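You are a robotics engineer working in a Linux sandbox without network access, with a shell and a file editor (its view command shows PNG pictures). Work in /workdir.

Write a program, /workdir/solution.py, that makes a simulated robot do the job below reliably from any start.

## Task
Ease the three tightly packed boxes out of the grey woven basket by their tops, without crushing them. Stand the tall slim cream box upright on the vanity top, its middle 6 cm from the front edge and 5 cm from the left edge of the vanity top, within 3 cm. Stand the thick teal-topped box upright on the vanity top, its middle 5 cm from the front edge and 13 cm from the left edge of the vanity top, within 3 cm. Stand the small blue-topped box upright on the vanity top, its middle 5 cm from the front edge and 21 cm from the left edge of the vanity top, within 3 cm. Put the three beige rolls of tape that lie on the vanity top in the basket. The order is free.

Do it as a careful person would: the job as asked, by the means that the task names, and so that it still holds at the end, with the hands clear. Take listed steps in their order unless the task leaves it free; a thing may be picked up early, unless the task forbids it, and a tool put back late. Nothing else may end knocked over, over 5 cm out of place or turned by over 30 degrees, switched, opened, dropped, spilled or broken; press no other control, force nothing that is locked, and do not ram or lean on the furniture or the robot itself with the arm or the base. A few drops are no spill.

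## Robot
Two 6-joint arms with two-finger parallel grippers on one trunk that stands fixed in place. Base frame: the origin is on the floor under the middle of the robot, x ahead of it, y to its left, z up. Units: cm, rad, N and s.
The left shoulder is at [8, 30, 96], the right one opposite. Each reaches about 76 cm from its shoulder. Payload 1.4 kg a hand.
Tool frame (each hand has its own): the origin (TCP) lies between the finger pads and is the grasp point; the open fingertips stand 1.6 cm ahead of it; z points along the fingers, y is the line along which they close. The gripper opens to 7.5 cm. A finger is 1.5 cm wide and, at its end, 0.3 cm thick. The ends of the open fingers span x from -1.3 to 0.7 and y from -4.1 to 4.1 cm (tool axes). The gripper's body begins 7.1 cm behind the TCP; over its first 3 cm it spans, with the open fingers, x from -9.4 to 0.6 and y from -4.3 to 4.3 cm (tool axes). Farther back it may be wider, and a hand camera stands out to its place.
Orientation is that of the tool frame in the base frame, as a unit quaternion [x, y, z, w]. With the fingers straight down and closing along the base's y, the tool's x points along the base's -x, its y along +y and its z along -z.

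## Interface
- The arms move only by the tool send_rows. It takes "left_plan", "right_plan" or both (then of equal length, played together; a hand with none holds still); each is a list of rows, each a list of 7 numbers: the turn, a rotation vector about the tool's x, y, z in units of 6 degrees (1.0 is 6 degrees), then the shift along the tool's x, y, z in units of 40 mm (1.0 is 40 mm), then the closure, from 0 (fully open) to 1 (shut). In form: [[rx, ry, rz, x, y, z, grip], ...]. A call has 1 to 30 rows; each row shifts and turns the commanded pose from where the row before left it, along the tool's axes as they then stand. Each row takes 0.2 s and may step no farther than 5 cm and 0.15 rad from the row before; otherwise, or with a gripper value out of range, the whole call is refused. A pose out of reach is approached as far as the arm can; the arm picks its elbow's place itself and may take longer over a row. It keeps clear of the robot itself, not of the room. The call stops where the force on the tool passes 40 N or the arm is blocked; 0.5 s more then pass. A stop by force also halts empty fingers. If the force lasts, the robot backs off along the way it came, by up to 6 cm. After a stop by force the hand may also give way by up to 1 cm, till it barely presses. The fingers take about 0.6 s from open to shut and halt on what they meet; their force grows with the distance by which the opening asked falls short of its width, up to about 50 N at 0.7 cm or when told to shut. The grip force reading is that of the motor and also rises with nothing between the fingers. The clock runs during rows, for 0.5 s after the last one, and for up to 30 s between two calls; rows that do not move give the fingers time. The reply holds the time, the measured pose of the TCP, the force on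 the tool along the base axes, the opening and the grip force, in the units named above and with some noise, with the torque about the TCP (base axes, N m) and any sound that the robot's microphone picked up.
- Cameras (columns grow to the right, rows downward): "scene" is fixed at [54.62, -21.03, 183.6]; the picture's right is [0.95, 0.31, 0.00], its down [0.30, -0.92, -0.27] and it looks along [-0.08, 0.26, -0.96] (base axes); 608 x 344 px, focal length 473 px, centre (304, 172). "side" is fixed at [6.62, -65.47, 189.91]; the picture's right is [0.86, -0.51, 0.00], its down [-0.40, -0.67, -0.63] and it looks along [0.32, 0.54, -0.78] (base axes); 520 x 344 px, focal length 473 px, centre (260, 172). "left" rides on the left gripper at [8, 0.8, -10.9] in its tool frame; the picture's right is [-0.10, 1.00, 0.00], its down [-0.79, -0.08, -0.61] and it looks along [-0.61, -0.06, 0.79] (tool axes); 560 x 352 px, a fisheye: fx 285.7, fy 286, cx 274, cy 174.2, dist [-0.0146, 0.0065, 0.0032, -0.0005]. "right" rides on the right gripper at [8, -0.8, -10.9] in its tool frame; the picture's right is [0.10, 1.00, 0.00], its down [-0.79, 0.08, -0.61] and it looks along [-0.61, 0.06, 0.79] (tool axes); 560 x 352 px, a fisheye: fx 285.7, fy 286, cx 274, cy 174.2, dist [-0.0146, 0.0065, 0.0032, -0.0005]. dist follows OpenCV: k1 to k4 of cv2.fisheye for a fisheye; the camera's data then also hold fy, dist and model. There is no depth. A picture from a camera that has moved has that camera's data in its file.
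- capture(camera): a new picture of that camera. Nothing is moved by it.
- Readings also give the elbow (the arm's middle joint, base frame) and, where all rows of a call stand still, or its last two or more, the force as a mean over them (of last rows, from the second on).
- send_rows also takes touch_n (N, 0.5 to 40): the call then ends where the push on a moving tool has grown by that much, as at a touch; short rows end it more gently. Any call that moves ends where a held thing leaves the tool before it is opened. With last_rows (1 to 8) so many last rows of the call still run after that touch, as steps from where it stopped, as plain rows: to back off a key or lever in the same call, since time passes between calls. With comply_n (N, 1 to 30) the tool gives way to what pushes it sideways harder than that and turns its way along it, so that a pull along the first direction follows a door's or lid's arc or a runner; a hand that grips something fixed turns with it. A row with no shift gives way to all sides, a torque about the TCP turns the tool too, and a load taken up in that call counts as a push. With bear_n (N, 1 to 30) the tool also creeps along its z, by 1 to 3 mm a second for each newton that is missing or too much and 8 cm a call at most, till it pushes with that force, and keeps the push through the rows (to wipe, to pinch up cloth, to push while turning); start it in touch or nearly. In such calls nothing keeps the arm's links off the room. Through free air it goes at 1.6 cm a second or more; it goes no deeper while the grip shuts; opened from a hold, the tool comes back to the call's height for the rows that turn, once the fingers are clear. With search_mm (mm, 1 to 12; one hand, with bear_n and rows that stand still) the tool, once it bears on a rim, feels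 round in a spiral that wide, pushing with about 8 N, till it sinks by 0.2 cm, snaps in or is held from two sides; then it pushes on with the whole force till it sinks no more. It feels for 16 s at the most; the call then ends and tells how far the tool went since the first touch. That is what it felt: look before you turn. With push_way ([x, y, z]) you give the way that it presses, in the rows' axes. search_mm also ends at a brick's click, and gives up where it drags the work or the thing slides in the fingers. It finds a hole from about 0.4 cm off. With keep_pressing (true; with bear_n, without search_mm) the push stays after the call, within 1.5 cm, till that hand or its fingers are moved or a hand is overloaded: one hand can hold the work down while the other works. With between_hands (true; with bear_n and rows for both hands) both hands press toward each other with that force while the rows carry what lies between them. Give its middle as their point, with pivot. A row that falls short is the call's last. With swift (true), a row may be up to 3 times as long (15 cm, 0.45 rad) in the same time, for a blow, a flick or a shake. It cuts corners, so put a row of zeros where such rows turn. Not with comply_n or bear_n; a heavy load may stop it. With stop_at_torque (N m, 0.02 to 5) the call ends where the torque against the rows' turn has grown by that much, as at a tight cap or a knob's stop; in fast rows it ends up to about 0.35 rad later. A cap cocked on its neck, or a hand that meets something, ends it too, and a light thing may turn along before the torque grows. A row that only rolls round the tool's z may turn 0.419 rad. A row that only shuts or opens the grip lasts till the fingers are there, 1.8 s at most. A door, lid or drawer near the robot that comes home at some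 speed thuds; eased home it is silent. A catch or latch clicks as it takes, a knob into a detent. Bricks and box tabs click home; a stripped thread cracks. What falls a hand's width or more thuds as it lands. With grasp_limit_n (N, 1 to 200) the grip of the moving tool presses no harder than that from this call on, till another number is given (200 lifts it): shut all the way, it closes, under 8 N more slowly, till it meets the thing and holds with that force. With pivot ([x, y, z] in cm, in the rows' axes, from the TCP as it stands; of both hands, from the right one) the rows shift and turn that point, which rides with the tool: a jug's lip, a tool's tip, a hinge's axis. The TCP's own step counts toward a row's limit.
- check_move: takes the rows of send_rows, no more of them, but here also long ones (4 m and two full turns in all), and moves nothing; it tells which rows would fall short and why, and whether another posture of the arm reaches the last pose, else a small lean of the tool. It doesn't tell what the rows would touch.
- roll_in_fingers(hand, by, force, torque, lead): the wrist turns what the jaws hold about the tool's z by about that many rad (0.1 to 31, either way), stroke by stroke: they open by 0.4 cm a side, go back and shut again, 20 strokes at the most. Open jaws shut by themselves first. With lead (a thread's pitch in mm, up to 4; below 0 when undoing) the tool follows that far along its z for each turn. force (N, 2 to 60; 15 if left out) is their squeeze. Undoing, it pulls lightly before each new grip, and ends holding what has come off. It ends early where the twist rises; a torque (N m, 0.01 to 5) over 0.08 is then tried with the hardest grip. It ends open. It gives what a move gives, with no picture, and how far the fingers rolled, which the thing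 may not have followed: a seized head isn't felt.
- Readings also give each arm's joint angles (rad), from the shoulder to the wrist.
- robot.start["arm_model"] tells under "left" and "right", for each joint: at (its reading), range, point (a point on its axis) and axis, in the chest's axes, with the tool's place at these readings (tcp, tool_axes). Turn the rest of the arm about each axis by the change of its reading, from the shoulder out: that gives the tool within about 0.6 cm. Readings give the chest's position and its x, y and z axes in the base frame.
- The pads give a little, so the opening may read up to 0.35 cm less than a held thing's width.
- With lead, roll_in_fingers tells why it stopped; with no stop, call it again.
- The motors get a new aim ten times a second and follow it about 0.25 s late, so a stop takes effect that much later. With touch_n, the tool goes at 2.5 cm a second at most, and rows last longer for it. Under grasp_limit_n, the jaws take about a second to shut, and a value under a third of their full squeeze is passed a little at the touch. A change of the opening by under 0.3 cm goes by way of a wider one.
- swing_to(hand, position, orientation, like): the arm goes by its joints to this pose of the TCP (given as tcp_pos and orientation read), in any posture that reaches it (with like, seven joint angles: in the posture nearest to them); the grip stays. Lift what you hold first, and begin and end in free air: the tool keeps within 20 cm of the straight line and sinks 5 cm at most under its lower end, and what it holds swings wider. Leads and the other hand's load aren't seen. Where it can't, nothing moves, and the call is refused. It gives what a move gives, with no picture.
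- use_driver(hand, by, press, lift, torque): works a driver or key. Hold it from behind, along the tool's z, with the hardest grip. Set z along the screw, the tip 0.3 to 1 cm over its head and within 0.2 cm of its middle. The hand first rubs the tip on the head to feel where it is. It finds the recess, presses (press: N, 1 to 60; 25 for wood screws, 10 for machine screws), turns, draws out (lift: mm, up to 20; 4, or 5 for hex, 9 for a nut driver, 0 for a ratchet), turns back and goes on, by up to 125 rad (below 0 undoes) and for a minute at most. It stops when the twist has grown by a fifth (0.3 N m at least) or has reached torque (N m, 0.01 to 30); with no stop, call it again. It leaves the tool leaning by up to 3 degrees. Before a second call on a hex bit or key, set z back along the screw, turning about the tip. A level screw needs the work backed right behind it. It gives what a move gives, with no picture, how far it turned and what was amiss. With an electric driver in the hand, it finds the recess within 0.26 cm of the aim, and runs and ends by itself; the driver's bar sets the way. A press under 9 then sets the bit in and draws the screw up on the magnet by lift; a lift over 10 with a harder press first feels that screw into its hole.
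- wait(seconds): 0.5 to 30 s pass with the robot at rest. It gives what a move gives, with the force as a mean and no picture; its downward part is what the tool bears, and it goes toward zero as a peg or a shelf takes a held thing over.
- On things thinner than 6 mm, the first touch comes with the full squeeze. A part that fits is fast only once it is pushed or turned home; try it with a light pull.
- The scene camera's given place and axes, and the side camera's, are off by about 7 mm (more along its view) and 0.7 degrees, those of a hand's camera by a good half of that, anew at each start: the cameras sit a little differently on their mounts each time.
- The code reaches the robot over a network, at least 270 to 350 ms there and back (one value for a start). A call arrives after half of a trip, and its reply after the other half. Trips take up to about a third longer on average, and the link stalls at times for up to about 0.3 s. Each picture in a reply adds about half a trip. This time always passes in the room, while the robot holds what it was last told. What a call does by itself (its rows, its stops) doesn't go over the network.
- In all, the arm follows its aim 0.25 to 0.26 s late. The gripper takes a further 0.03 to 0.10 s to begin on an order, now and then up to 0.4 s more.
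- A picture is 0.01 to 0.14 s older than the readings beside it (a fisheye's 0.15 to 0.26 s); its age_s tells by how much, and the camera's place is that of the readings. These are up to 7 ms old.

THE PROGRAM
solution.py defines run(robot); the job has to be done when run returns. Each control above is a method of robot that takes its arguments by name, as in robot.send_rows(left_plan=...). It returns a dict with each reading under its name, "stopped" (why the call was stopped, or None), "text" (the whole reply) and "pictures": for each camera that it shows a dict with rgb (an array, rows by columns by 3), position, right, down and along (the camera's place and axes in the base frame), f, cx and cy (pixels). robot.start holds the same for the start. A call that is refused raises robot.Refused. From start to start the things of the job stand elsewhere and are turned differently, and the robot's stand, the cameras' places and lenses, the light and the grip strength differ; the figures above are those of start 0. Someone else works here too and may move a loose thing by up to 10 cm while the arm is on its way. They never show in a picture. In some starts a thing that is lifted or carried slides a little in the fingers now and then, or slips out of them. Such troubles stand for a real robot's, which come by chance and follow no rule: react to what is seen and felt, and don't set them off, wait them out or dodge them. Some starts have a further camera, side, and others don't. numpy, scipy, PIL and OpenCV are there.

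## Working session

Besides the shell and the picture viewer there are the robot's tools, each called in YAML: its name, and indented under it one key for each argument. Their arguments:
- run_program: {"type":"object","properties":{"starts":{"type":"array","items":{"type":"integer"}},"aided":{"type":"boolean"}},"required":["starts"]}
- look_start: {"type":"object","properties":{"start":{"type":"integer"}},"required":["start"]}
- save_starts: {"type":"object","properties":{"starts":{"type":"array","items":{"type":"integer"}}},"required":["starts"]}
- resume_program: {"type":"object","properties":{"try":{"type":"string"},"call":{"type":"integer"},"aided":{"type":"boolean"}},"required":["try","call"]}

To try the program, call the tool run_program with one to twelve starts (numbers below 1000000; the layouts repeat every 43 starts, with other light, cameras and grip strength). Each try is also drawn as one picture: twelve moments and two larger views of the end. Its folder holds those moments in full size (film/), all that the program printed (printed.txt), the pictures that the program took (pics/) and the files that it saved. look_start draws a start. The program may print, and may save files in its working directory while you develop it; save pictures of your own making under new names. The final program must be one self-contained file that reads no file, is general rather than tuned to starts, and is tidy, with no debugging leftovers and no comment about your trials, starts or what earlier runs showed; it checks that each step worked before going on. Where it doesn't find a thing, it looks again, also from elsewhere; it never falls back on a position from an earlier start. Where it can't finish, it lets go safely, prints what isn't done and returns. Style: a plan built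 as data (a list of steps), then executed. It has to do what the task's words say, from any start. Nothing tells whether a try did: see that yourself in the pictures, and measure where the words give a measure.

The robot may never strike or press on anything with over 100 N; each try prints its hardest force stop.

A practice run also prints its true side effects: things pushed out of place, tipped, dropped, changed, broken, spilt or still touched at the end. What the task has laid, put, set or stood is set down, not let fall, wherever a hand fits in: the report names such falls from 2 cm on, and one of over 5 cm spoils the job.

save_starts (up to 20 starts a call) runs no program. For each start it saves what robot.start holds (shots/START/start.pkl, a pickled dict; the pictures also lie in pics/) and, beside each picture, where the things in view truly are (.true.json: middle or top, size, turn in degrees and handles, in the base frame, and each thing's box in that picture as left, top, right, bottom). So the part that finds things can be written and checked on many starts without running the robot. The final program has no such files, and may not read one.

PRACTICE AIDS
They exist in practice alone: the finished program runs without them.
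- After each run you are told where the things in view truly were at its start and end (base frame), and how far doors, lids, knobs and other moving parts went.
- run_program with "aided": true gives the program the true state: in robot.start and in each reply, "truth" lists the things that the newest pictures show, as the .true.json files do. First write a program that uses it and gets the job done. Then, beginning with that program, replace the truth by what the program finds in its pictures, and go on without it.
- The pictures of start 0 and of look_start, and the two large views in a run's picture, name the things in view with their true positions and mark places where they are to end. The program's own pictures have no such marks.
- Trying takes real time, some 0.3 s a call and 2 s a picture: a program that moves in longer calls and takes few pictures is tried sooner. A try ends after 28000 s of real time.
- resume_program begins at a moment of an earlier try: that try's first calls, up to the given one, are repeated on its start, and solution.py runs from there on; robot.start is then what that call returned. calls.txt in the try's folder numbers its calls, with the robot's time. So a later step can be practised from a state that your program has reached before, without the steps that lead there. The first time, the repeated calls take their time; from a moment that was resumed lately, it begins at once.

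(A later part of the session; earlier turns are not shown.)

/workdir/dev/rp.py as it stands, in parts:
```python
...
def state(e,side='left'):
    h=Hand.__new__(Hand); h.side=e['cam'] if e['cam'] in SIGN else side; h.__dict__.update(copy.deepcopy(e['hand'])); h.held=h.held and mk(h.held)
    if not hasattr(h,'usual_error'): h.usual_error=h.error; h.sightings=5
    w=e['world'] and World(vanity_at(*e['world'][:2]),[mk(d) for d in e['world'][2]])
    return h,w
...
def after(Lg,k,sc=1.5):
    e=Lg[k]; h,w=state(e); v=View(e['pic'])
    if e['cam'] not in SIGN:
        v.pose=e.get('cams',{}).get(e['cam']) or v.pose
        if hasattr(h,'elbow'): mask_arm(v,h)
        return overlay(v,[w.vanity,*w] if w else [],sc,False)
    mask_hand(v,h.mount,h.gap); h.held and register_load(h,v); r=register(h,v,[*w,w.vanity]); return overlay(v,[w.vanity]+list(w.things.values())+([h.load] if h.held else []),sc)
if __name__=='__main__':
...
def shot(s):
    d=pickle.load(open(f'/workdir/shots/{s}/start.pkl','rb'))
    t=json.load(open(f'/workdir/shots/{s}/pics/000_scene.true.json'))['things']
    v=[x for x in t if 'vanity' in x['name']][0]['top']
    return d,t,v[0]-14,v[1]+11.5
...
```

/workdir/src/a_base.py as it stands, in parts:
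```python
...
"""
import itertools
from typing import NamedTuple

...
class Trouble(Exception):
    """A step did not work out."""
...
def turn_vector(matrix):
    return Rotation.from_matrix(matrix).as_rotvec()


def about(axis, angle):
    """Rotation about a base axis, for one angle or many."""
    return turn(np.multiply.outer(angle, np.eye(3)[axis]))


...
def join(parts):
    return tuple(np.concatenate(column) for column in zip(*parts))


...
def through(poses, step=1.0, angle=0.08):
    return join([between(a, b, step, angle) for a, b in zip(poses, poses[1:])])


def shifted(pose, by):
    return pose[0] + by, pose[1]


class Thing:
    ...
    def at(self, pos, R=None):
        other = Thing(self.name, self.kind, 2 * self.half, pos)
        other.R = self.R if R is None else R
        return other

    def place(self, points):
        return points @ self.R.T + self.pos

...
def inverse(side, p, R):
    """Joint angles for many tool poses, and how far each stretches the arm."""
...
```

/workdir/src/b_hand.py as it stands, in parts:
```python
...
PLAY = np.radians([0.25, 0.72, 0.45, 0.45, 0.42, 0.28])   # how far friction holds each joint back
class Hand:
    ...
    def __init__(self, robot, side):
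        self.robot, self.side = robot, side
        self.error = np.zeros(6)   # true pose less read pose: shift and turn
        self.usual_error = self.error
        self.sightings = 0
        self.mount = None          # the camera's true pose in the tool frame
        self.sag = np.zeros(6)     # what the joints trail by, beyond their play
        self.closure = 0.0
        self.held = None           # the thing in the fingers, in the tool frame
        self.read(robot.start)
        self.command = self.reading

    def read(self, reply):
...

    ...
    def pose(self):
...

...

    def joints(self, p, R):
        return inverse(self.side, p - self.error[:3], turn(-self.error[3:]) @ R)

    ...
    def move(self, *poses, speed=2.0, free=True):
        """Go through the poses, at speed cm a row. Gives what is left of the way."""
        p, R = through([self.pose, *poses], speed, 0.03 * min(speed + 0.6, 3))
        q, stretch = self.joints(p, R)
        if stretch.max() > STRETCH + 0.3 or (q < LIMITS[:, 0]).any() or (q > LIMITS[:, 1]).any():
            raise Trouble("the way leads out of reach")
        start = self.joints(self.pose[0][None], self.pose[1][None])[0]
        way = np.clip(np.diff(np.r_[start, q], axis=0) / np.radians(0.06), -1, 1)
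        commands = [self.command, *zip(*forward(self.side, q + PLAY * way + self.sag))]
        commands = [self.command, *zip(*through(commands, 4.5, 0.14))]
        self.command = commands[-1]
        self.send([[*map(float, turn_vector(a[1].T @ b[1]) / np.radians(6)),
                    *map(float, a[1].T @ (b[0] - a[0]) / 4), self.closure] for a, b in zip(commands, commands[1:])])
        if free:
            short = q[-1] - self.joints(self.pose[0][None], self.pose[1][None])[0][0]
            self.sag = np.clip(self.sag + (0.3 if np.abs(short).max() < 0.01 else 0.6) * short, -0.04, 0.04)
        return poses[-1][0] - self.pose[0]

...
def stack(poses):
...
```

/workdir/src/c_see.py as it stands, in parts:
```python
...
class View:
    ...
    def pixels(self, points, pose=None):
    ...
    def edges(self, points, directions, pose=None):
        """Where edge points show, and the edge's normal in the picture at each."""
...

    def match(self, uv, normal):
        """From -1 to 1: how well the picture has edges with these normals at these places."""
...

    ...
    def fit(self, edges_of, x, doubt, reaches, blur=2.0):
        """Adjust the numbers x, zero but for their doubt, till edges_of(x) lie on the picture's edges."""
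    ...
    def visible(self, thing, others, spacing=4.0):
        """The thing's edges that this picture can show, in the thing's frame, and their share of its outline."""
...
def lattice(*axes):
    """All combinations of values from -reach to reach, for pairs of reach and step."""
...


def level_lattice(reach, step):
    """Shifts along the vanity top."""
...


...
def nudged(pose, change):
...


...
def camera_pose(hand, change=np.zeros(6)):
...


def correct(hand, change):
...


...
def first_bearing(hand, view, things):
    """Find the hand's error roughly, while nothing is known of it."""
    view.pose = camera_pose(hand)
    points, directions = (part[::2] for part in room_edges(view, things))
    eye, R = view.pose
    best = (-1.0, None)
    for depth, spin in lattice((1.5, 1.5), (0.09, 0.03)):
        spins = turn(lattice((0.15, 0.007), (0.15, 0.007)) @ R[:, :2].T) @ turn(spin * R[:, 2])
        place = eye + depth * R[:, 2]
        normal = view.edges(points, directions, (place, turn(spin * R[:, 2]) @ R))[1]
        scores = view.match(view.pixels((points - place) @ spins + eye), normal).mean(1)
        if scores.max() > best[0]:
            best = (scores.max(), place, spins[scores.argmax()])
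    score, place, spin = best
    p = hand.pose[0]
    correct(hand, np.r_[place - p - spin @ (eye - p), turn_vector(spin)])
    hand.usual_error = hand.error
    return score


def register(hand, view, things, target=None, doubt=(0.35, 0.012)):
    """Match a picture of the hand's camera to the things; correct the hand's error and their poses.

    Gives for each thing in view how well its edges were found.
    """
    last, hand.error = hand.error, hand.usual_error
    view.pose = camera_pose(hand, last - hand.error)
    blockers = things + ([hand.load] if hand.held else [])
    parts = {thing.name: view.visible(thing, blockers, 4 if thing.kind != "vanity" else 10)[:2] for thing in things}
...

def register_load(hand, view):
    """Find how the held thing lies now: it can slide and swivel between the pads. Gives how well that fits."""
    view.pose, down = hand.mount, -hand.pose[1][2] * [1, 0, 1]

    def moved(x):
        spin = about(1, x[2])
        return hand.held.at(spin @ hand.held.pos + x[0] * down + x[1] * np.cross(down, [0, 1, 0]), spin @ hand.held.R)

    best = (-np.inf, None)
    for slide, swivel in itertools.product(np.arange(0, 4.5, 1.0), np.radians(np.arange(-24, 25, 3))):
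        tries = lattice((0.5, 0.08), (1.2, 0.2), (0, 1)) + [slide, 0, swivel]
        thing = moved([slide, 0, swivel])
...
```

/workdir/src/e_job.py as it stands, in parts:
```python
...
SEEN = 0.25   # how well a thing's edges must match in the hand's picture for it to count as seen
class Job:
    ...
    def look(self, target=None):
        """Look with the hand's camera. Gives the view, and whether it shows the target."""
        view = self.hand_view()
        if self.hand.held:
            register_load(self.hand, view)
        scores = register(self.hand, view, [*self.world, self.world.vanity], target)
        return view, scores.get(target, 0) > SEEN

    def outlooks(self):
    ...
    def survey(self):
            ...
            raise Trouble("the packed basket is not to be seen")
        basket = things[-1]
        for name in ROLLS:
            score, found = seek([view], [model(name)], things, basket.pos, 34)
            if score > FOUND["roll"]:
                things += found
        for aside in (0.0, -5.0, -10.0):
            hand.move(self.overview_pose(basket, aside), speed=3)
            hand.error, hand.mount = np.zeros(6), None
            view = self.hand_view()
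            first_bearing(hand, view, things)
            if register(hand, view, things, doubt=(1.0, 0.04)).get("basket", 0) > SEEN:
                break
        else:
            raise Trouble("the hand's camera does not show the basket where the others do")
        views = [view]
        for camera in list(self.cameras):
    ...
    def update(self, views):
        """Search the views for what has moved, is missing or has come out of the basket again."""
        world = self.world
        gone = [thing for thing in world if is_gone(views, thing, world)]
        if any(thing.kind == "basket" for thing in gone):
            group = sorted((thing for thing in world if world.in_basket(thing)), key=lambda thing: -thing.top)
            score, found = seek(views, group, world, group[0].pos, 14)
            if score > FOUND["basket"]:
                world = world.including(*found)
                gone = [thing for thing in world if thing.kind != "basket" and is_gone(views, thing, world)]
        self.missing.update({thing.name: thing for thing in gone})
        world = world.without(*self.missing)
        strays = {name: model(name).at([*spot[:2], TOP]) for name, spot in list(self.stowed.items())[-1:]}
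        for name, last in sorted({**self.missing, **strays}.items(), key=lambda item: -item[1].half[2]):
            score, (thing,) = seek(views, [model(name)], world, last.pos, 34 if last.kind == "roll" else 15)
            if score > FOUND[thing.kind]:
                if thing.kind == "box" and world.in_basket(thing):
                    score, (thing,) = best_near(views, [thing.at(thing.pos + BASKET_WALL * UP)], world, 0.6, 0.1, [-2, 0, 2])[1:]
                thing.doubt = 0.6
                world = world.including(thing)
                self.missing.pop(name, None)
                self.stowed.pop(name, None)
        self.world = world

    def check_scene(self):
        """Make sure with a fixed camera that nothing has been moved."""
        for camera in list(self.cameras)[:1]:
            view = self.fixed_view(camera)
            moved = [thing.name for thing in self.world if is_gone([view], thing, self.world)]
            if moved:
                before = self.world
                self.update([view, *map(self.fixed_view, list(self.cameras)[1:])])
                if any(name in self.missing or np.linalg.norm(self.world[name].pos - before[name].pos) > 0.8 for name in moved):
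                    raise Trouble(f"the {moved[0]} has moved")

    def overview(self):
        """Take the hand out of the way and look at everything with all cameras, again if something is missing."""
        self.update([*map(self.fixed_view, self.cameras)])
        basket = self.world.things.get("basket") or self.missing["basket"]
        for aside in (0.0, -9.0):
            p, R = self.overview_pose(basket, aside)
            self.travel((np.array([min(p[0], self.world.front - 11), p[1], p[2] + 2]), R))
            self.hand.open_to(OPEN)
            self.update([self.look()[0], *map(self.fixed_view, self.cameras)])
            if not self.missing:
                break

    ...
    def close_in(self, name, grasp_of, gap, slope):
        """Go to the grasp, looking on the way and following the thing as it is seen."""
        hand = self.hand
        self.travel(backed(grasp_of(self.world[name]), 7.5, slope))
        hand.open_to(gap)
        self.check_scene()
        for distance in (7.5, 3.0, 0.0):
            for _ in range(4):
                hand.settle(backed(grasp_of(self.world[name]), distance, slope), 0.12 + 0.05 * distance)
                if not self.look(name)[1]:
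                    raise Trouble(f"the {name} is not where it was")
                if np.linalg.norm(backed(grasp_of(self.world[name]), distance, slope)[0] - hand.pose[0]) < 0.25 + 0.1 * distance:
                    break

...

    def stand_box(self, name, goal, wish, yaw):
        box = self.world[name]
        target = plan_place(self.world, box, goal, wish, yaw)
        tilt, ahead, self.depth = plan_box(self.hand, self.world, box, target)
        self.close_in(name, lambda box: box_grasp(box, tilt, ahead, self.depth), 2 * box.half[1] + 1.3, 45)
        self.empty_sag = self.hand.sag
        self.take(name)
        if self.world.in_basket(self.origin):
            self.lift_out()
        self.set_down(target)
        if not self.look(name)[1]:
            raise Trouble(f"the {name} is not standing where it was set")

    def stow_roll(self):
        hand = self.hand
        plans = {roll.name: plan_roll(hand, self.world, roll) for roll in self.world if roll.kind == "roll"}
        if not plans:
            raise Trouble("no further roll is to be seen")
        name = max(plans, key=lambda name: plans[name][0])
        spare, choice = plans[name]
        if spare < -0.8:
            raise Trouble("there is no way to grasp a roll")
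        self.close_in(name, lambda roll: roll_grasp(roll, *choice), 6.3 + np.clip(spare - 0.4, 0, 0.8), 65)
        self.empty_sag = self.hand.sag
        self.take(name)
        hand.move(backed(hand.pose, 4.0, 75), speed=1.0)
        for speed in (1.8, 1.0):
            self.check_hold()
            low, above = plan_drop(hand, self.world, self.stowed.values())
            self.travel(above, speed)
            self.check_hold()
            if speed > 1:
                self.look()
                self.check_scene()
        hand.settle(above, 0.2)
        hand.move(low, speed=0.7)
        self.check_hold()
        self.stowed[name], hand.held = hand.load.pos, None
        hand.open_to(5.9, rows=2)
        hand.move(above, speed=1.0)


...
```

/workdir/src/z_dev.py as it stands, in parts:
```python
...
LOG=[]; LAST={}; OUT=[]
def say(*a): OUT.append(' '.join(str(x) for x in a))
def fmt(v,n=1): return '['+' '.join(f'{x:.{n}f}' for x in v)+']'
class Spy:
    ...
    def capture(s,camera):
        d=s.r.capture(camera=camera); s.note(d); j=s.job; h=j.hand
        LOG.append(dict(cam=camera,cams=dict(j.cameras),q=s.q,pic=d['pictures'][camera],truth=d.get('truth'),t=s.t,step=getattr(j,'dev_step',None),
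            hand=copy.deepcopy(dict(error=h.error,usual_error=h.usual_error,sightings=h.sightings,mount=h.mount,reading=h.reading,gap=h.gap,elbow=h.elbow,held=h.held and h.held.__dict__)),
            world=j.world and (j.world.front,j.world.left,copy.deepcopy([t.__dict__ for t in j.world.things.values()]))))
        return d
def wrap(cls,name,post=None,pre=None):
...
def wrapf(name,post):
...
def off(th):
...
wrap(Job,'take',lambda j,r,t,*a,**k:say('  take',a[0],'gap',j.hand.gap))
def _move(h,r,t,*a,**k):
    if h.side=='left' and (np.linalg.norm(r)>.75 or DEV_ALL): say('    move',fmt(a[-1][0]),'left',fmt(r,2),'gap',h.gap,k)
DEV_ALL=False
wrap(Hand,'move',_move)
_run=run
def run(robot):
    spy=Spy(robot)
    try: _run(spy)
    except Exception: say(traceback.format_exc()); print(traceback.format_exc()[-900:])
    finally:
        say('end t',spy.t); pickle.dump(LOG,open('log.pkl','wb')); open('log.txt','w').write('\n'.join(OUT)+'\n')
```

View /tmp/m.png

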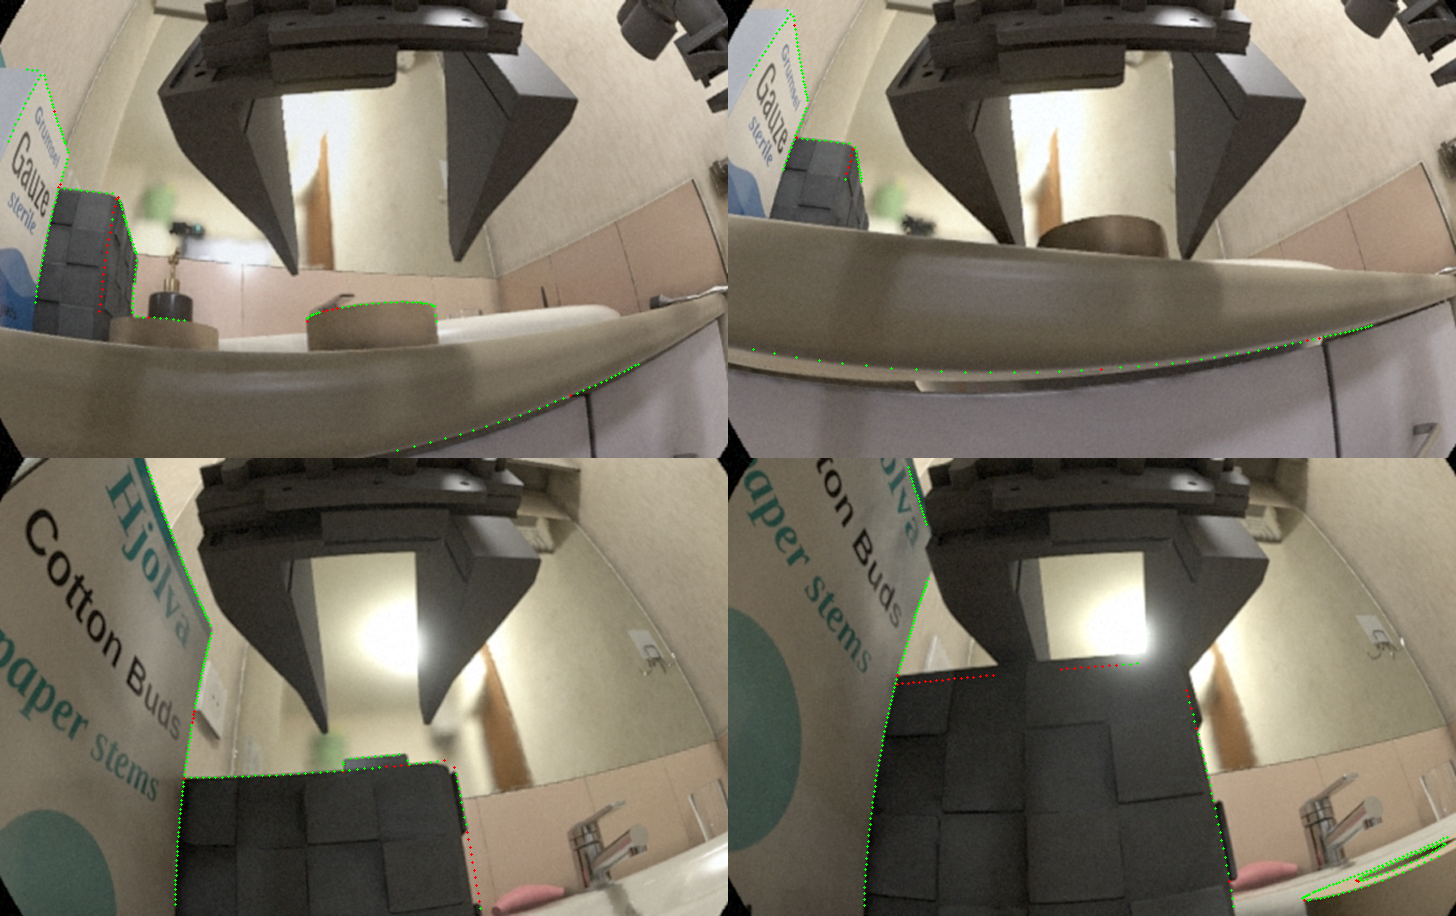

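```bash
cd /workdir; python - <<'E'
p='/workdir/src/c_see.py'; s=open(p).read()
a=s.index('def register(hand'); b=s.index('def register_load')
s=s[:a]+'''def edges_in_view(view, things, blockers=()):
    """Each thing that the view should show, with its visible edges."""
    parts = [(thing, *view.visible(thing, [*things, *blockers], 10 if thing.kind == "vanity" else 4)[:2]) for thing in things]
    return [part for part in parts if len(part[1]) >= 12]


def align(view, parts, pose_of, change, doubt, target=None):
    """Fit the camera's pose, pose_of(change), and the things' poses to the picture.

    Gives the change, or None if nothing fits, and for each thing how well its edges were found.
    """
    def edges_of(x):
        moved = [(thing.at(thing.pos + [dx, dy, 0], about(2, dyaw) @ thing.R), points, directions)
                 for (thing, points, directions), (dx, dy, dyaw) in zip(parts, x[6:].reshape(-1, 3))]
        return view.edges(*join([(t.place(points), directions @ t.R.T) for t, points, directions in moved]), pose_of(x[:6]))

    x, doubts = [change], [np.repeat(doubt, 3)]
    shifts = level_lattice(1.5, 0.1)
    far = np.linalg.norm(shifts, axis=1)
    for thing, points, directions in parts:
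        shift, spread = np.zeros(3), thing.doubt
        if len(points) >= 30 and (thing.name == target or thing.doubt > 0.45):
            normal = view.edges(thing.place(points), directions @ thing.R.T, pose_of(change))[1]
            scores = view.match(view.pixels(thing.place(points) + shifts[:, None], pose_of(change)), normal).mean(1) - 0.05 * far
            if scores.max() > max(0.3, scores[far < 0.15].max() + 0.05):
                shift, spread = shifts[scores.argmax()], max(spread, 1.5 * far[scores.argmax()])
        x.append(shift)
        doubts.append([spread, spread, 1e-4 if thing.kind in ("roll", "vanity") else 0.1 * spread])
    x, left = view.fit(edges_of, np.concatenate(x), np.concatenate(doubts), (6, 4, 3, 2, 2) if view.fisheye else (2.5, 2, 1.5, 1.5))
    found = np.split(view.match(*edges_of(x)), np.cumsum([len(points) for _, points, _ in parts])[:-1])
    scores = {thing.name: part.sum() / (len(part) + 8) for (thing, _, _), part in zip(parts, found)}
    if np.concatenate(found).mean() < 0.3:
        return None, dict.fromkeys(scores, 0.0)
    for (thing, _, _), (dx, dy, dyaw), spread in zip(parts, x[6:].reshape(-1, 3), left[6:].reshape(-1, 3)):
        if scores[thing.name] > 0.3:
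            thing.pos, thing.R = thing.pos + [dx, dy, 0], about(2, dyaw) @ thing.R
            thing.doubt = max(0.15, spread[:2].max())
    return x[:6], scores


def register(hand, view, things, target=None, doubt=(0.35, 0.012)):
    """Match a picture of the hand's camera to the things; correct the hand's error and their poses."""
    parts = edges_in_view(view, things, [hand.load] if hand.held else [])
    if all(thing.kind == "vanity" for thing, _, _ in parts):
        return {}
    last, hand.error = hand.error, hand.usual_error(hand.pose)
    points, directions = (a[::2] for a in join([(t.place(points), directions @ t.R.T) for t, points, directions in parts]))
    shifts = lattice((2.0, 0.1), (2.0, 0.1), (1.2, 0.4)) @ view.pose[1].T
    scores = view.match(view.pixels(points - shifts[:, None]), view.edges(points, directions)[1]).mean(1)
    change = last - hand.error
    change[:3] += shifts[np.argmax(scores - 0.04 * ((change[:3] + shifts) ** 2).sum(1))]
    change, scores = align(view, parts, lambda x: camera_pose(hand, x), change, doubt, target)
    if change is None:
        hand.error = last
    else:
        correct(hand, change)
        hand.sightings.append((hand.pose, hand.error))
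    view.pose = camera_pose(hand)
    return scores


'''+s[b:]
s=s.replace("    hand.usual_error = hand.error\n    return score","    return score")
s+='''

def refine(view, things):
    """Correct the things' poses by a fixed camera's picture."""
    parts = edges_in_view(view, things)
    return align(view, parts, lambda x: nudged(view.pose, x), np.zeros(6), (0.05, 0.0005))[1] if parts else {}
'''
open(p,'w').write(s)

p='/workdir/src/b_hand.py'; s=open(p).read()
s=s.replace('''        self.usual_error = self.error
        self.sightings = 0
''','''        self.sightings = []        # poses at which the camera has told the error, and that error
''')
s=s.replace('''        self.sag = np.zeros(6)     # what the joints trail by, beyond their play
''','''        self.play = PLAY           # what the joints trail by, against their way
        self.sag = np.zeros(6)     # and what they trail by either way
''')
s=s.replace('''    def joints(self, p, R):''','''    def usual_error(self, pose):
        """The error to expect at a pose, from that seen at like poses."""
        if not self.sightings:
            return self.error
        weights = [(1 + (apart(pose, seen) / 6) ** 2) ** -2 for seen, _ in self.sightings]
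        return np.average([error for _, error in self.sightings], 0, weights)

    def joints(self, p, R):''')
s=s.replace('''        p, R = through([self.pose, *poses], speed''','''        if self.sightings and min(apart(poses[-1], self.pose), apart(poses[-1], self.sightings[-1][0])) > 8:
            self.error = self.usual_error(poses[-1])
        p, R = through([self.pose, *poses], speed''')
s=s.replace("q + PLAY * way + self.sag","q + self.play * way + self.sag")
s=s.replace('''            self.sag = np.clip(self.sag + (0.3 if np.abs(short).max() < 0.01 else 0.6) * short, -0.04, 0.04)
''','''            self.sag = np.clip(self.sag + 0.35 * short, -0.04, 0.04)
            self.play = np.clip(self.play + 0.25 * short * way[-1], 0.4 * PLAY, 2 * PLAY)
''')
open(p,'w').write(s)

p='/workdir/src/a_base.py'; s=open(p).read()
s=s.replace('''def shifted(pose, by):''','''def apart(a, b):
    """How unlike two poses are, a turn counting as the way that it takes the wrist."""
    return np.hypot(np.linalg.norm(a[0] - b[0]), 12 * np.linalg.norm(a[1] - b[1]))


def shifted(pose, by):''')
open(p,'w').write(s)

p='/workdir/src/e_job.py'; s=open(p).read()
s=s.replace('''        """Look with the hand's camera. Gives the view, and whether it shows the target."""''','''        """Look with the hand's camera. Gives the view; fails if the target should show in it and does not."""''')
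s=s.replace('''        return view, scores.get(target, 0) > SEEN
''','''        if scores.get(target, 1) < SEEN and view.visible(self.world[target], [*self.world, self.world.vanity])[2] > 0.25:
            raise Trouble(f"the {target} is not where it should be")
        return view
''')
s=s.replace("self.look()[0]","self.look()")
s=s.replace('''                if not self.look(name)[1]:
                    raise Trouble(f"the {name} is not where it was")
''','''                self.look(name)
''')
s=s.replace('''        if not self.look(name)[1]:
            raise Trouble(f"the {name} is not standing where it was set")
''','''        self.look(name)
''')
s=s.replace("hand.error, hand.mount = np.zeros(6), None","hand.error, hand.sightings, hand.mount = np.zeros(6), [], None")
s=s.replace('''                    raise Trouble(f"the {moved[0]} has moved")
''','''                    raise Trouble(f"the {moved[0]} has moved")
            refine(view, list(self.world))
''')
s=s.replace('''        self.world = world

''','''        self.world = world
        for view in views:
            if view.fisheye is None:
                refine(view, list(world))

''')
s=s.replace('''    def stand_box(self, name, goal, wish, yaw):
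''','''    def stand_box(self, name, goal, wish, yaw):
        self.check_scene()
''')
s=s.replace('''    def stow_roll(self):
        hand = self.hand
''','''    def stow_roll(self):
        hand = self.hand
        self.check_scene()
''')
open(p,'w').write(s)

p='/workdir/src/z_dev.py'; s=open(p).read()
s=s.replace("usual_error=h.usual_error,","")
s=s.replace('''def _move(h,r''','''def _refine(r,t,view,things):
    s=''
    for th in things:
        if th.name in r:
            e=off(th); s+=f' {th.name[0]+th.name[-1]}:{r[th.name]:.2f}'+(fmt(e[:2]) if e is not None and np.abs(e[:2]).max()>.45 else '')
    say(f'  look#{len(LOG)-1} fixed',s)
wrapf('refine',_refine)
MOVES=[]
def _pre(h,*a,**k): h.dev_q0=inverse(h.side,*stack([h.reading]))[0][0]
def _move(h,r''')
s=s.replace('''    if h.side=='left' and (np.linalg''','''    if h.side=='left': MOVES.append(dict(q0=h.dev_q0,goal=h.joints(*stack([a[-1]]))[0][0],cmd=inverse(h.side,*stack([h.command]))[0][0],end=inverse(h.side,*stack([h.reading]))[0][0],held=h.held and h.held.name,k=k,left=r,n=len(a),play=h.play,sag=h.sag))
    if h.side=='left' and (np.linalg''')
s=s.replace("wrap(Hand,'move',_move)","wrap(Hand,'move',_move,_pre)")
s=s.replace("pickle.dump(LOG,","pickle.dump(MOVES,open('moves.pkl','wb')); pickle.dump(LOG,")
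open(p,'w').write(s)
p='/workdir/dev/rp.py'; s=open(p).read()
s=s.replace("    if not hasattr(h,'usual_error'): h.usual_error=h.error; h.sightings=5\n","    if isinstance(h.sightings,int): h.sightings=[]; h.__dict__.pop('usual_error',0)\n")
s=s.replace("h.held and register_load(h,v); r=","h.held and register_load(h,v); v.pose=camera_pose(h); r=")
open(p,'w').write(s)
p='/workdir/src/c_see.py'; s=open(p).read()
s=s.replace('''    view.pose, down = hand.mount, -hand.pose[1][2] * [1, 0, 1]
''','''    view, down = copy.copy(view), -hand.pose[1][2] * [1, 0, 1]
    view.pose = hand.mount
''')
s=s.replace('''    correct(hand, np.r_[place - p - spin @ (eye - p), turn_vector(spin)])
''','''    correct(hand, np.r_[place - p - spin @ (eye - p), turn_vector(spin)])
    view.pose = camera_pose(hand)
''')
s=s.replace('''    view.pose = camera_pose(hand)
    points, directions = (part[::2] for part in room_edges''','''    points, directions = (part[::2] for part in room_edges''')
open(p,'w').write(s)
p='/workdir/src/a_base.py'; s=open(p).read()
s=s.replace("import itertools\n","import copy\nimport itertools\n")
open(p,'w').write(s)
E
./mk.sh; python dev/rp.py 021_start4 51 52 60 11 && python - <<'E'
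import sys; sys.path[:0]=['/workdir/dev']
from rp import *
import collections
c=collections.defaultdict(list)
for s in range(43):
    d,t,F,L=shot(s); c[F,L].append(s)
print(dict(c))
E
```

```text
Traceback (most recent call last):
  File "/workdir/dev/rp.py", line 33, in <module>
    mont([after(Lg,k,1.5 if len(ks)<=4 else 1) for k in ks],'/tmp/m.png',2 if len(ks)<=4 else 3)
          ~~~~~^^^^^^^^^^^^^^^^^^^^^^^^^^^^^^^
  File "/workdir/dev/rp.py", line 30, in after
    mask_hand(v,h.mount,h.gap); h.held and register_load(h,v); v.pose=camera_pose(h); r=register(h,v,[*w,w.vanity]); return overlay(v,[w.vanity]+list(w.things.values())+([h.load] if h.held else []),sc)
                                                                                        ~~~~~~~~^^^^^^^^^^^^^^^^^^^
  File "/workdir/solution.py", line 1565, in g
    try: r=f(*a,**k)
           ~^^^^^^^^
  File "/workdir/solution.py", line 789, in register
    change, scores = align(view, parts, lambda x: camera_pose(hand, x), change, doubt, target)
                     ~~~~~^^^^^^^^^^^^^^^^^^^^^^^^^^^^^^^^^^^^^^^^^^^^^^^^^^^^^^^^^^^^^^^^^^^^
  File "/workdir/solution.py", line 766, in align
    x, left = view.fit(edges_of, np.concatenate(x), np.concatenate(doubts), (6, 4, 3, 2, 2) if view.fisheye else (2.5, 2, 1.5, 1.5))
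                                                                                               ^^^^^^^^^^^^
ValueError: The truth value of an array with more than one element is ambiguous. Use a.any() or a.all()
```

```bash
cd /workdir && ls && cat mk.sh && wc -l src/*.py && cat src/a_base.py
```

```text
bak
dev
lg
mk.sh
pics
runs
shots
solution.py
src
start0
summ.py
#!/bin/sh
cd /workdir/src; if [ "$1" = final ]; then cat a_*.py b_*.py c_*.py d_*.py e_*.py > ../solution.py; else cat a_*.py b_*.py c_*.py d_*.py e_*.py z_dev.py > ../solution.py; fi; python -c "
import ast;ast.parse(open('/workdir/solution.py').read())"
  282 src/a_base.py
  196 src/b_hand.py
  385 src/c_see.py
  167 src/d_find.py
  476 src/e_job.py
  116 src/z_dev.py
 1622 total
"""Unpack three boxes from a basket on a vanity top and put three rolls of tape in it.

The fixed cameras give a model of the scene. The left hand does the work: before each
close move its own camera is matched to that model, which tells where the fingers truly are.
Lengths are in cm and angles in rad, but for the hand's heading and tilt (degrees).
"""
import copy
import itertools
from typing import NamedTuple

import cv2
import numpy as np
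from scipy.spatial.transform import Rotation

TOP = 85.0                    # height of the vanity top
NOSE = 1.5                    # radius of its rounded front edge
WALL_JOINT = 0.75             # how far the wall's tiles stand over its left edge
BASKET = (10.8, 12.8, 8.8)    # outer size
BASKET_WALL = 0.4
ROLL = (5.16, 5.16, 1.6)
ROLL_HOLE = 1.21              # radius
BOXES = {"cream": (8.8, 3.0, 18.2), "teal": (9.0, 5.3, 14.8), "blue": (6.2, 2.4, 9.8)}
ROLLS = ("roll 1", "roll 2", "roll 3")
UP = np.array([0.0, 0.0, 1.0])


class Trouble(Exception):
    """A step did not work out."""


# ---------------------------------------------------------------- geometry

def turn(vector):
    return Rotation.from_rotvec(vector).as_matrix()


def turn_vector(matrix):
    return Rotation.from_matrix(matrix).as_rotvec()


def about(axis, angle):
    """Rotation about a base axis, for one angle or many."""
    return turn(np.multiply.outer(angle, np.eye(3)[axis]))


def nearest_rotation(columns):
    u, _, vt = np.linalg.svd(np.array(columns, float).T)
    return u @ vt


def aim(heading, tilt):
    """Tool orientation with level jaws, the fingers tilted from straight down toward the heading."""
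    return about(2, np.radians(heading)) @ about(1, -np.radians(tilt)) @ np.diag([-1.0, 1.0, -1.0])


def patch(a, b, c, d, step):
    """Points on the four-sided face that spans from edge a-b to edge c-d."""
    a, b, c, d = np.array([a, b, c, d], float)
    m = int(max(np.linalg.norm(b - a), np.linalg.norm(d - c)) / step) + 2
    n = int(max(np.linalg.norm(c - a), np.linalg.norm(d - b)) / step) + 2
    return np.linspace(np.linspace(a, b, m), np.linspace(c, d, m), n).reshape(-1, 3)


def segment(a, b, step):
    """Points on a straight edge, and its direction at each."""
    a, b = np.array([a, b], float)
    length = np.linalg.norm(b - a)
    n = max(2, int(length / step))
    return a + ((np.arange(n) + 0.5) / n)[:, None] * (b - a), np.tile((b - a) / length, (n, 1))


def join(parts):
    return tuple(np.concatenate(column) for column in zip(*parts))


def box_distance(points, half):
    d = np.abs(points) - half
    return np.sqrt((np.maximum(d, 0) ** 2).sum(-1)) + np.minimum(d.max(-1), 0)


def between(a, b, step=1.0, angle=0.08):
    """Poses on the straight way from pose a to pose b, without a."""
    spin = turn_vector(b[1] @ a[1].T)
    n = int(max(np.linalg.norm(b[0] - a[0]) / step, np.linalg.norm(spin) / angle)) + 1
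    s = np.arange(1, n + 1)[:, None] / n
    return a[0] + s * (b[0] - a[0]), turn(s * spin) @ a[1]


def through(poses, step=1.0, angle=0.08):
    return join([between(a, b, step, angle) for a, b in zip(poses, poses[1:])])


def apart(a, b):
    """How unlike two poses are, a turn counting as the way that it takes the wrist."""
    return np.hypot(np.linalg.norm(a[0] - b[0]), 12 * np.linalg.norm(a[1] - b[1]))


def shifted(pose, by):
    return pose[0] + by, pose[1]


class Thing:
    """A box, a roll or the basket: its size, its pose and how well that is known."""

    def __init__(self, name, kind, size, pos, yaw=0.0):
        self.name, self.kind = name, kind
        self.half = np.array(size, float) / 2
        self.pos, self.R = np.array(pos, float), about(2, yaw)
        self.doubt = 0.4

    @property
    def yaw(self):
        return np.arctan2(self.R[1, 0], self.R[0, 0])

    @property
    def top(self):
        return self.pos[2] + np.abs(self.R[2]) @ self.half

    @property
    def foot(self):
        return 2 * self.pos[2] - self.top

    def at(self, pos, R=None):
        other = Thing(self.name, self.kind, 2 * self.half, pos)
        other.R = self.R if R is None else R
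        return other

    def place(self, points):
        return points @ self.R.T + self.pos

    def local(self, points):
        return (points - self.pos) @ self.R

    def distance(self, points):
        q = self.local(points)
        if self.kind == "roll":
            return box_distance(np.stack([np.hypot(q[..., 0], q[..., 1]), q[..., 2]], -1), self.half[1:])
        outside = box_distance(q, self.half)
        if self.kind == "box":
            return outside
        hollow = self.half + [-BASKET_WALL, -BASKET_WALL, 20]
        return np.maximum(outside, -box_distance(q - (20 + BASKET_WALL) * UP, hollow))

    def skin(self):
        """Points on its sides, in its own frame."""
        n = 20 if self.kind == "roll" else 4
        a = (np.arange(n + 1) + 0.5) * 2 * np.pi / n
        ring = np.c_[np.cos(a), np.sin(a), np.ones(n + 1)] * self.half
        if self.kind != "roll":
            ring[:, :2] *= np.sqrt(2)
        flip = np.array([1, 1, -1])
        return np.concatenate([patch(p, q, p * flip, q * flip, 1.5) for p, q in zip(ring, ring[1:])])


def vanity_at(front, left):
    return Thing("vanity", "vanity", (50, 100, 2 * NOSE), (front + 25, left - 50, TOP - NOSE))


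class World:
    """The vanity top, and the things on it by name."""

    def __init__(self, vanity, things):
        self.vanity = vanity
        self.things = {thing.name: thing for thing in things}

    @property
    def front(self):
        return self.vanity.pos[0] - self.vanity.half[0]

    @property
    def left(self):
        return self.vanity.pos[1] + self.vanity.half[1]

    def __getitem__(self, name):
        if name not in self.things:
            raise Trouble(f"the {name} is not to be seen")
        return self.things[name]

    def __iter__(self):
        return iter(self.things.values())

    def without(self, *names):
        return World(self.vanity, [thing for thing in self if thing.name not in names])

    def including(self, *things):
        return World(self.vanity, [*self, *things])

    def in_basket(self, thing):
        basket = self.things.get("basket")
        return basket is not None and bool((np.abs(basket.local(thing.pos)[:2]) < basket.half[:2] - 0.5).all())

    def distances(self, points):
        """For the fixed parts and each thing: its kind and its distance from the points."""
        q = points - [self.front, self.left, TOP]
        yield "top", box_distance(q - [50, 0, -50], np.array([50, 200, 50]))
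        yield "wall", np.minimum(box_distance(q - [48, 49.2, -27.2], np.full(3, 50)),
                                 box_distance(q - [53, 50.3, 0], np.array([50, 50, 45])))
        oval = np.hypot((q[..., 0] - 26.5) / 23.5, (q[..., 1] + 49.7) / 26.7)
        yield "basin", np.hypot(np.maximum((oval - 1) * 25 + 1.8, 0), np.maximum(q[..., 2], 0)) - 1.9
        for thing in self:
            packed = thing.kind == "box" and self.in_basket(thing)
            yield "packed" if packed else thing.kind, thing.distance(points)


# ---------------------------------------------------------------- the arm's build

SIGN = {"left": 1, "right": -1}
JOINTS = [0, 1, 3, 4, 5, 6]   # the readings that belong to real joints
UPPER_ARM, FOREARM, FOREARM_BEND = 26.4, np.hypot(24.5, 6.0), np.arctan2(6.0, 24.5)
WRIST_LINK, WRIST_TO_TCP = 7.4, np.array([4.4, 0.0, 16.63])
WRIST_AXES = np.array([[0, 0, 1.0], [0, 1, 0], [-1, 0, 0]])
LIMITS = np.array([[-2.58, 3.01], [-1.53, 2.05], [0.04, 3.05], [-1.53, 1.53], [0.04, 3.10], [-2.05, 2.05]])
STRETCH = 51.2                # from shoulder to wrist, with the elbow still a little bent
TIP = np.array([0.72, 0.0, 1.6])   # the fingertips' lower corner in the tool frame
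OPEN = 7.5


def shoulder(side):
    return np.array([6.0, 30.0 * SIGN[side], 96.0])


def inverse(side, p, R):
    """Joint angles for many tool poses, and how far each stretches the arm."""
    sign = SIGN[side]
    wrist = p - R @ WRIST_TO_TCP - shoulder(side)
    swing = np.arctan2(wrist[:, 1], wrist[:, 0])
    local = about(2, -swing) @ R
    yaw = np.arcsin(np.clip(local[:, 1, 2], -1, 1))
    pitch = np.arctan2(-local[:, 2, 2], local[:, 0, 2])
    r = np.hypot(wrist[:, 0], wrist[:, 1]) - 2 - WRIST_LINK * np.cos(pitch)
    h = wrist[:, 2] + WRIST_LINK * np.sin(pitch)
    stretch = np.hypot(r, h)
    bend = np.arccos(np.clip((stretch ** 2 - UPPER_ARM ** 2 - FOREARM ** 2) / (2 * UPPER_ARM * FOREARM), -1, 1))
    lean = np.arctan2(r, h) - np.arctan2(FOREARM * np.sin(bend), UPPER_ARM + FOREARM * np.cos(bend))
    elbow = bend + FOREARM_BEND
    rest = (about(1, pitch) @ about(2, yaw) @ WRIST_AXES).transpose(0, 2, 1) @ local
    roll = np.arctan2(rest[:, 1, 0], rest[:, 0, 0])
    q = [-sign * swing, lean, elbow, pitch - lean - elbow + np.pi / 2, np.pi / 2 + sign * yaw, -sign * roll]
    return np.stack(q, 1), stretch


def forward(side, q):
    """Tool poses for many sets of joint angles."""
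    sign = SIGN[side]
    fore = q[:, 1] + q[:, 2] - FOREARM_BEND
    pitch = q[:, 1] + q[:, 2] + q[:, 3] - np.pi / 2
    r = 2 + UPPER_ARM * np.sin(q[:, 1]) + FOREARM * np.sin(fore) + WRIST_LINK * np.cos(pitch)
    h = UPPER_ARM * np.cos(q[:, 1]) + FOREARM * np.cos(fore) - WRIST_LINK * np.sin(pitch)
    swing = -sign * q[:, 0]
    R = (about(2, swing) @ about(1, pitch) @ about(2, sign * (q[:, 4] - np.pi / 2))
         @ WRIST_AXES @ about(2, -sign * q[:, 5]))
    return shoulder(side) + np.c_[r * np.cos(swing), r * np.sin(swing), h] + R @ WRIST_TO_TCP, R


def finger_points():
    """One finger's surface, its pad at y = 0. Sections: z, upper x, thickness below and above."""
    sections = [(1.6, -0.75, 0.3, 0.3), (-1.45, -2.8, 0.62, 0.4), (-5.2, -5.3, 2.3, 0.5), (-7.1, -6.0, 2.3, 2.0)]
    rings = [[(0.72, 0, z), (0.72, low, z), (x, high, z), (x, 0, z)] for z, x, low, high in sections]
    faces = [patch(a[i], a[i - 1], b[i], b[i - 1], 1.0) for a, b in zip(rings, rings[1:]) for i in range(4)]
    return np.unique(np.concatenate(faces).round(2), axis=0)


def body_balls():
    """The gripper's body, motor, wrist and camera as balls: x, y, z and radius."""
    faces = [patch((0.65, -4.3, -7.1), (0.65, 4.3, -7.1), (0.65, -4.3, -10), (0.65, 4.3, -10), 1.5),
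             patch((0.65, -4.3, -7.1), (0.65, 4.3, -7.1), (-9.4, -4.3, -7.1), (-9.4, 4.3, -7.1), 2.2)]
    faces += [patch((0.65, y, -7.1), (-9.4, y, -7.1), (0.65, y, -10), (-9.4, y, -10), 1.7) for y in (-4.3, 4.3)]
    plate = np.concatenate(faces)
    return np.concatenate([np.c_[plate, np.zeros(len(plate))],
                           [[-4.4, 0, z, 3.4] for z in (-12, -14.5, -17, -20)],
                           [[x, 0.4, -12.5, 1.0] for x in np.arange(-1, 8, 1.2)],
                           [[8.7, 0.8, -11.9, 1.7]]])


FINGER, BODY = finger_points(), body_balls()


def hand_balls(side, gap):
    finger = FINGER + [0, gap / 2, 0]
    fingers = np.r_[finger, finger * [1, -1, 1]]
    return np.r_[np.c_[fingers, np.zeros(len(fingers))], BODY * [1, SIGN[side], 1, 1]]
```

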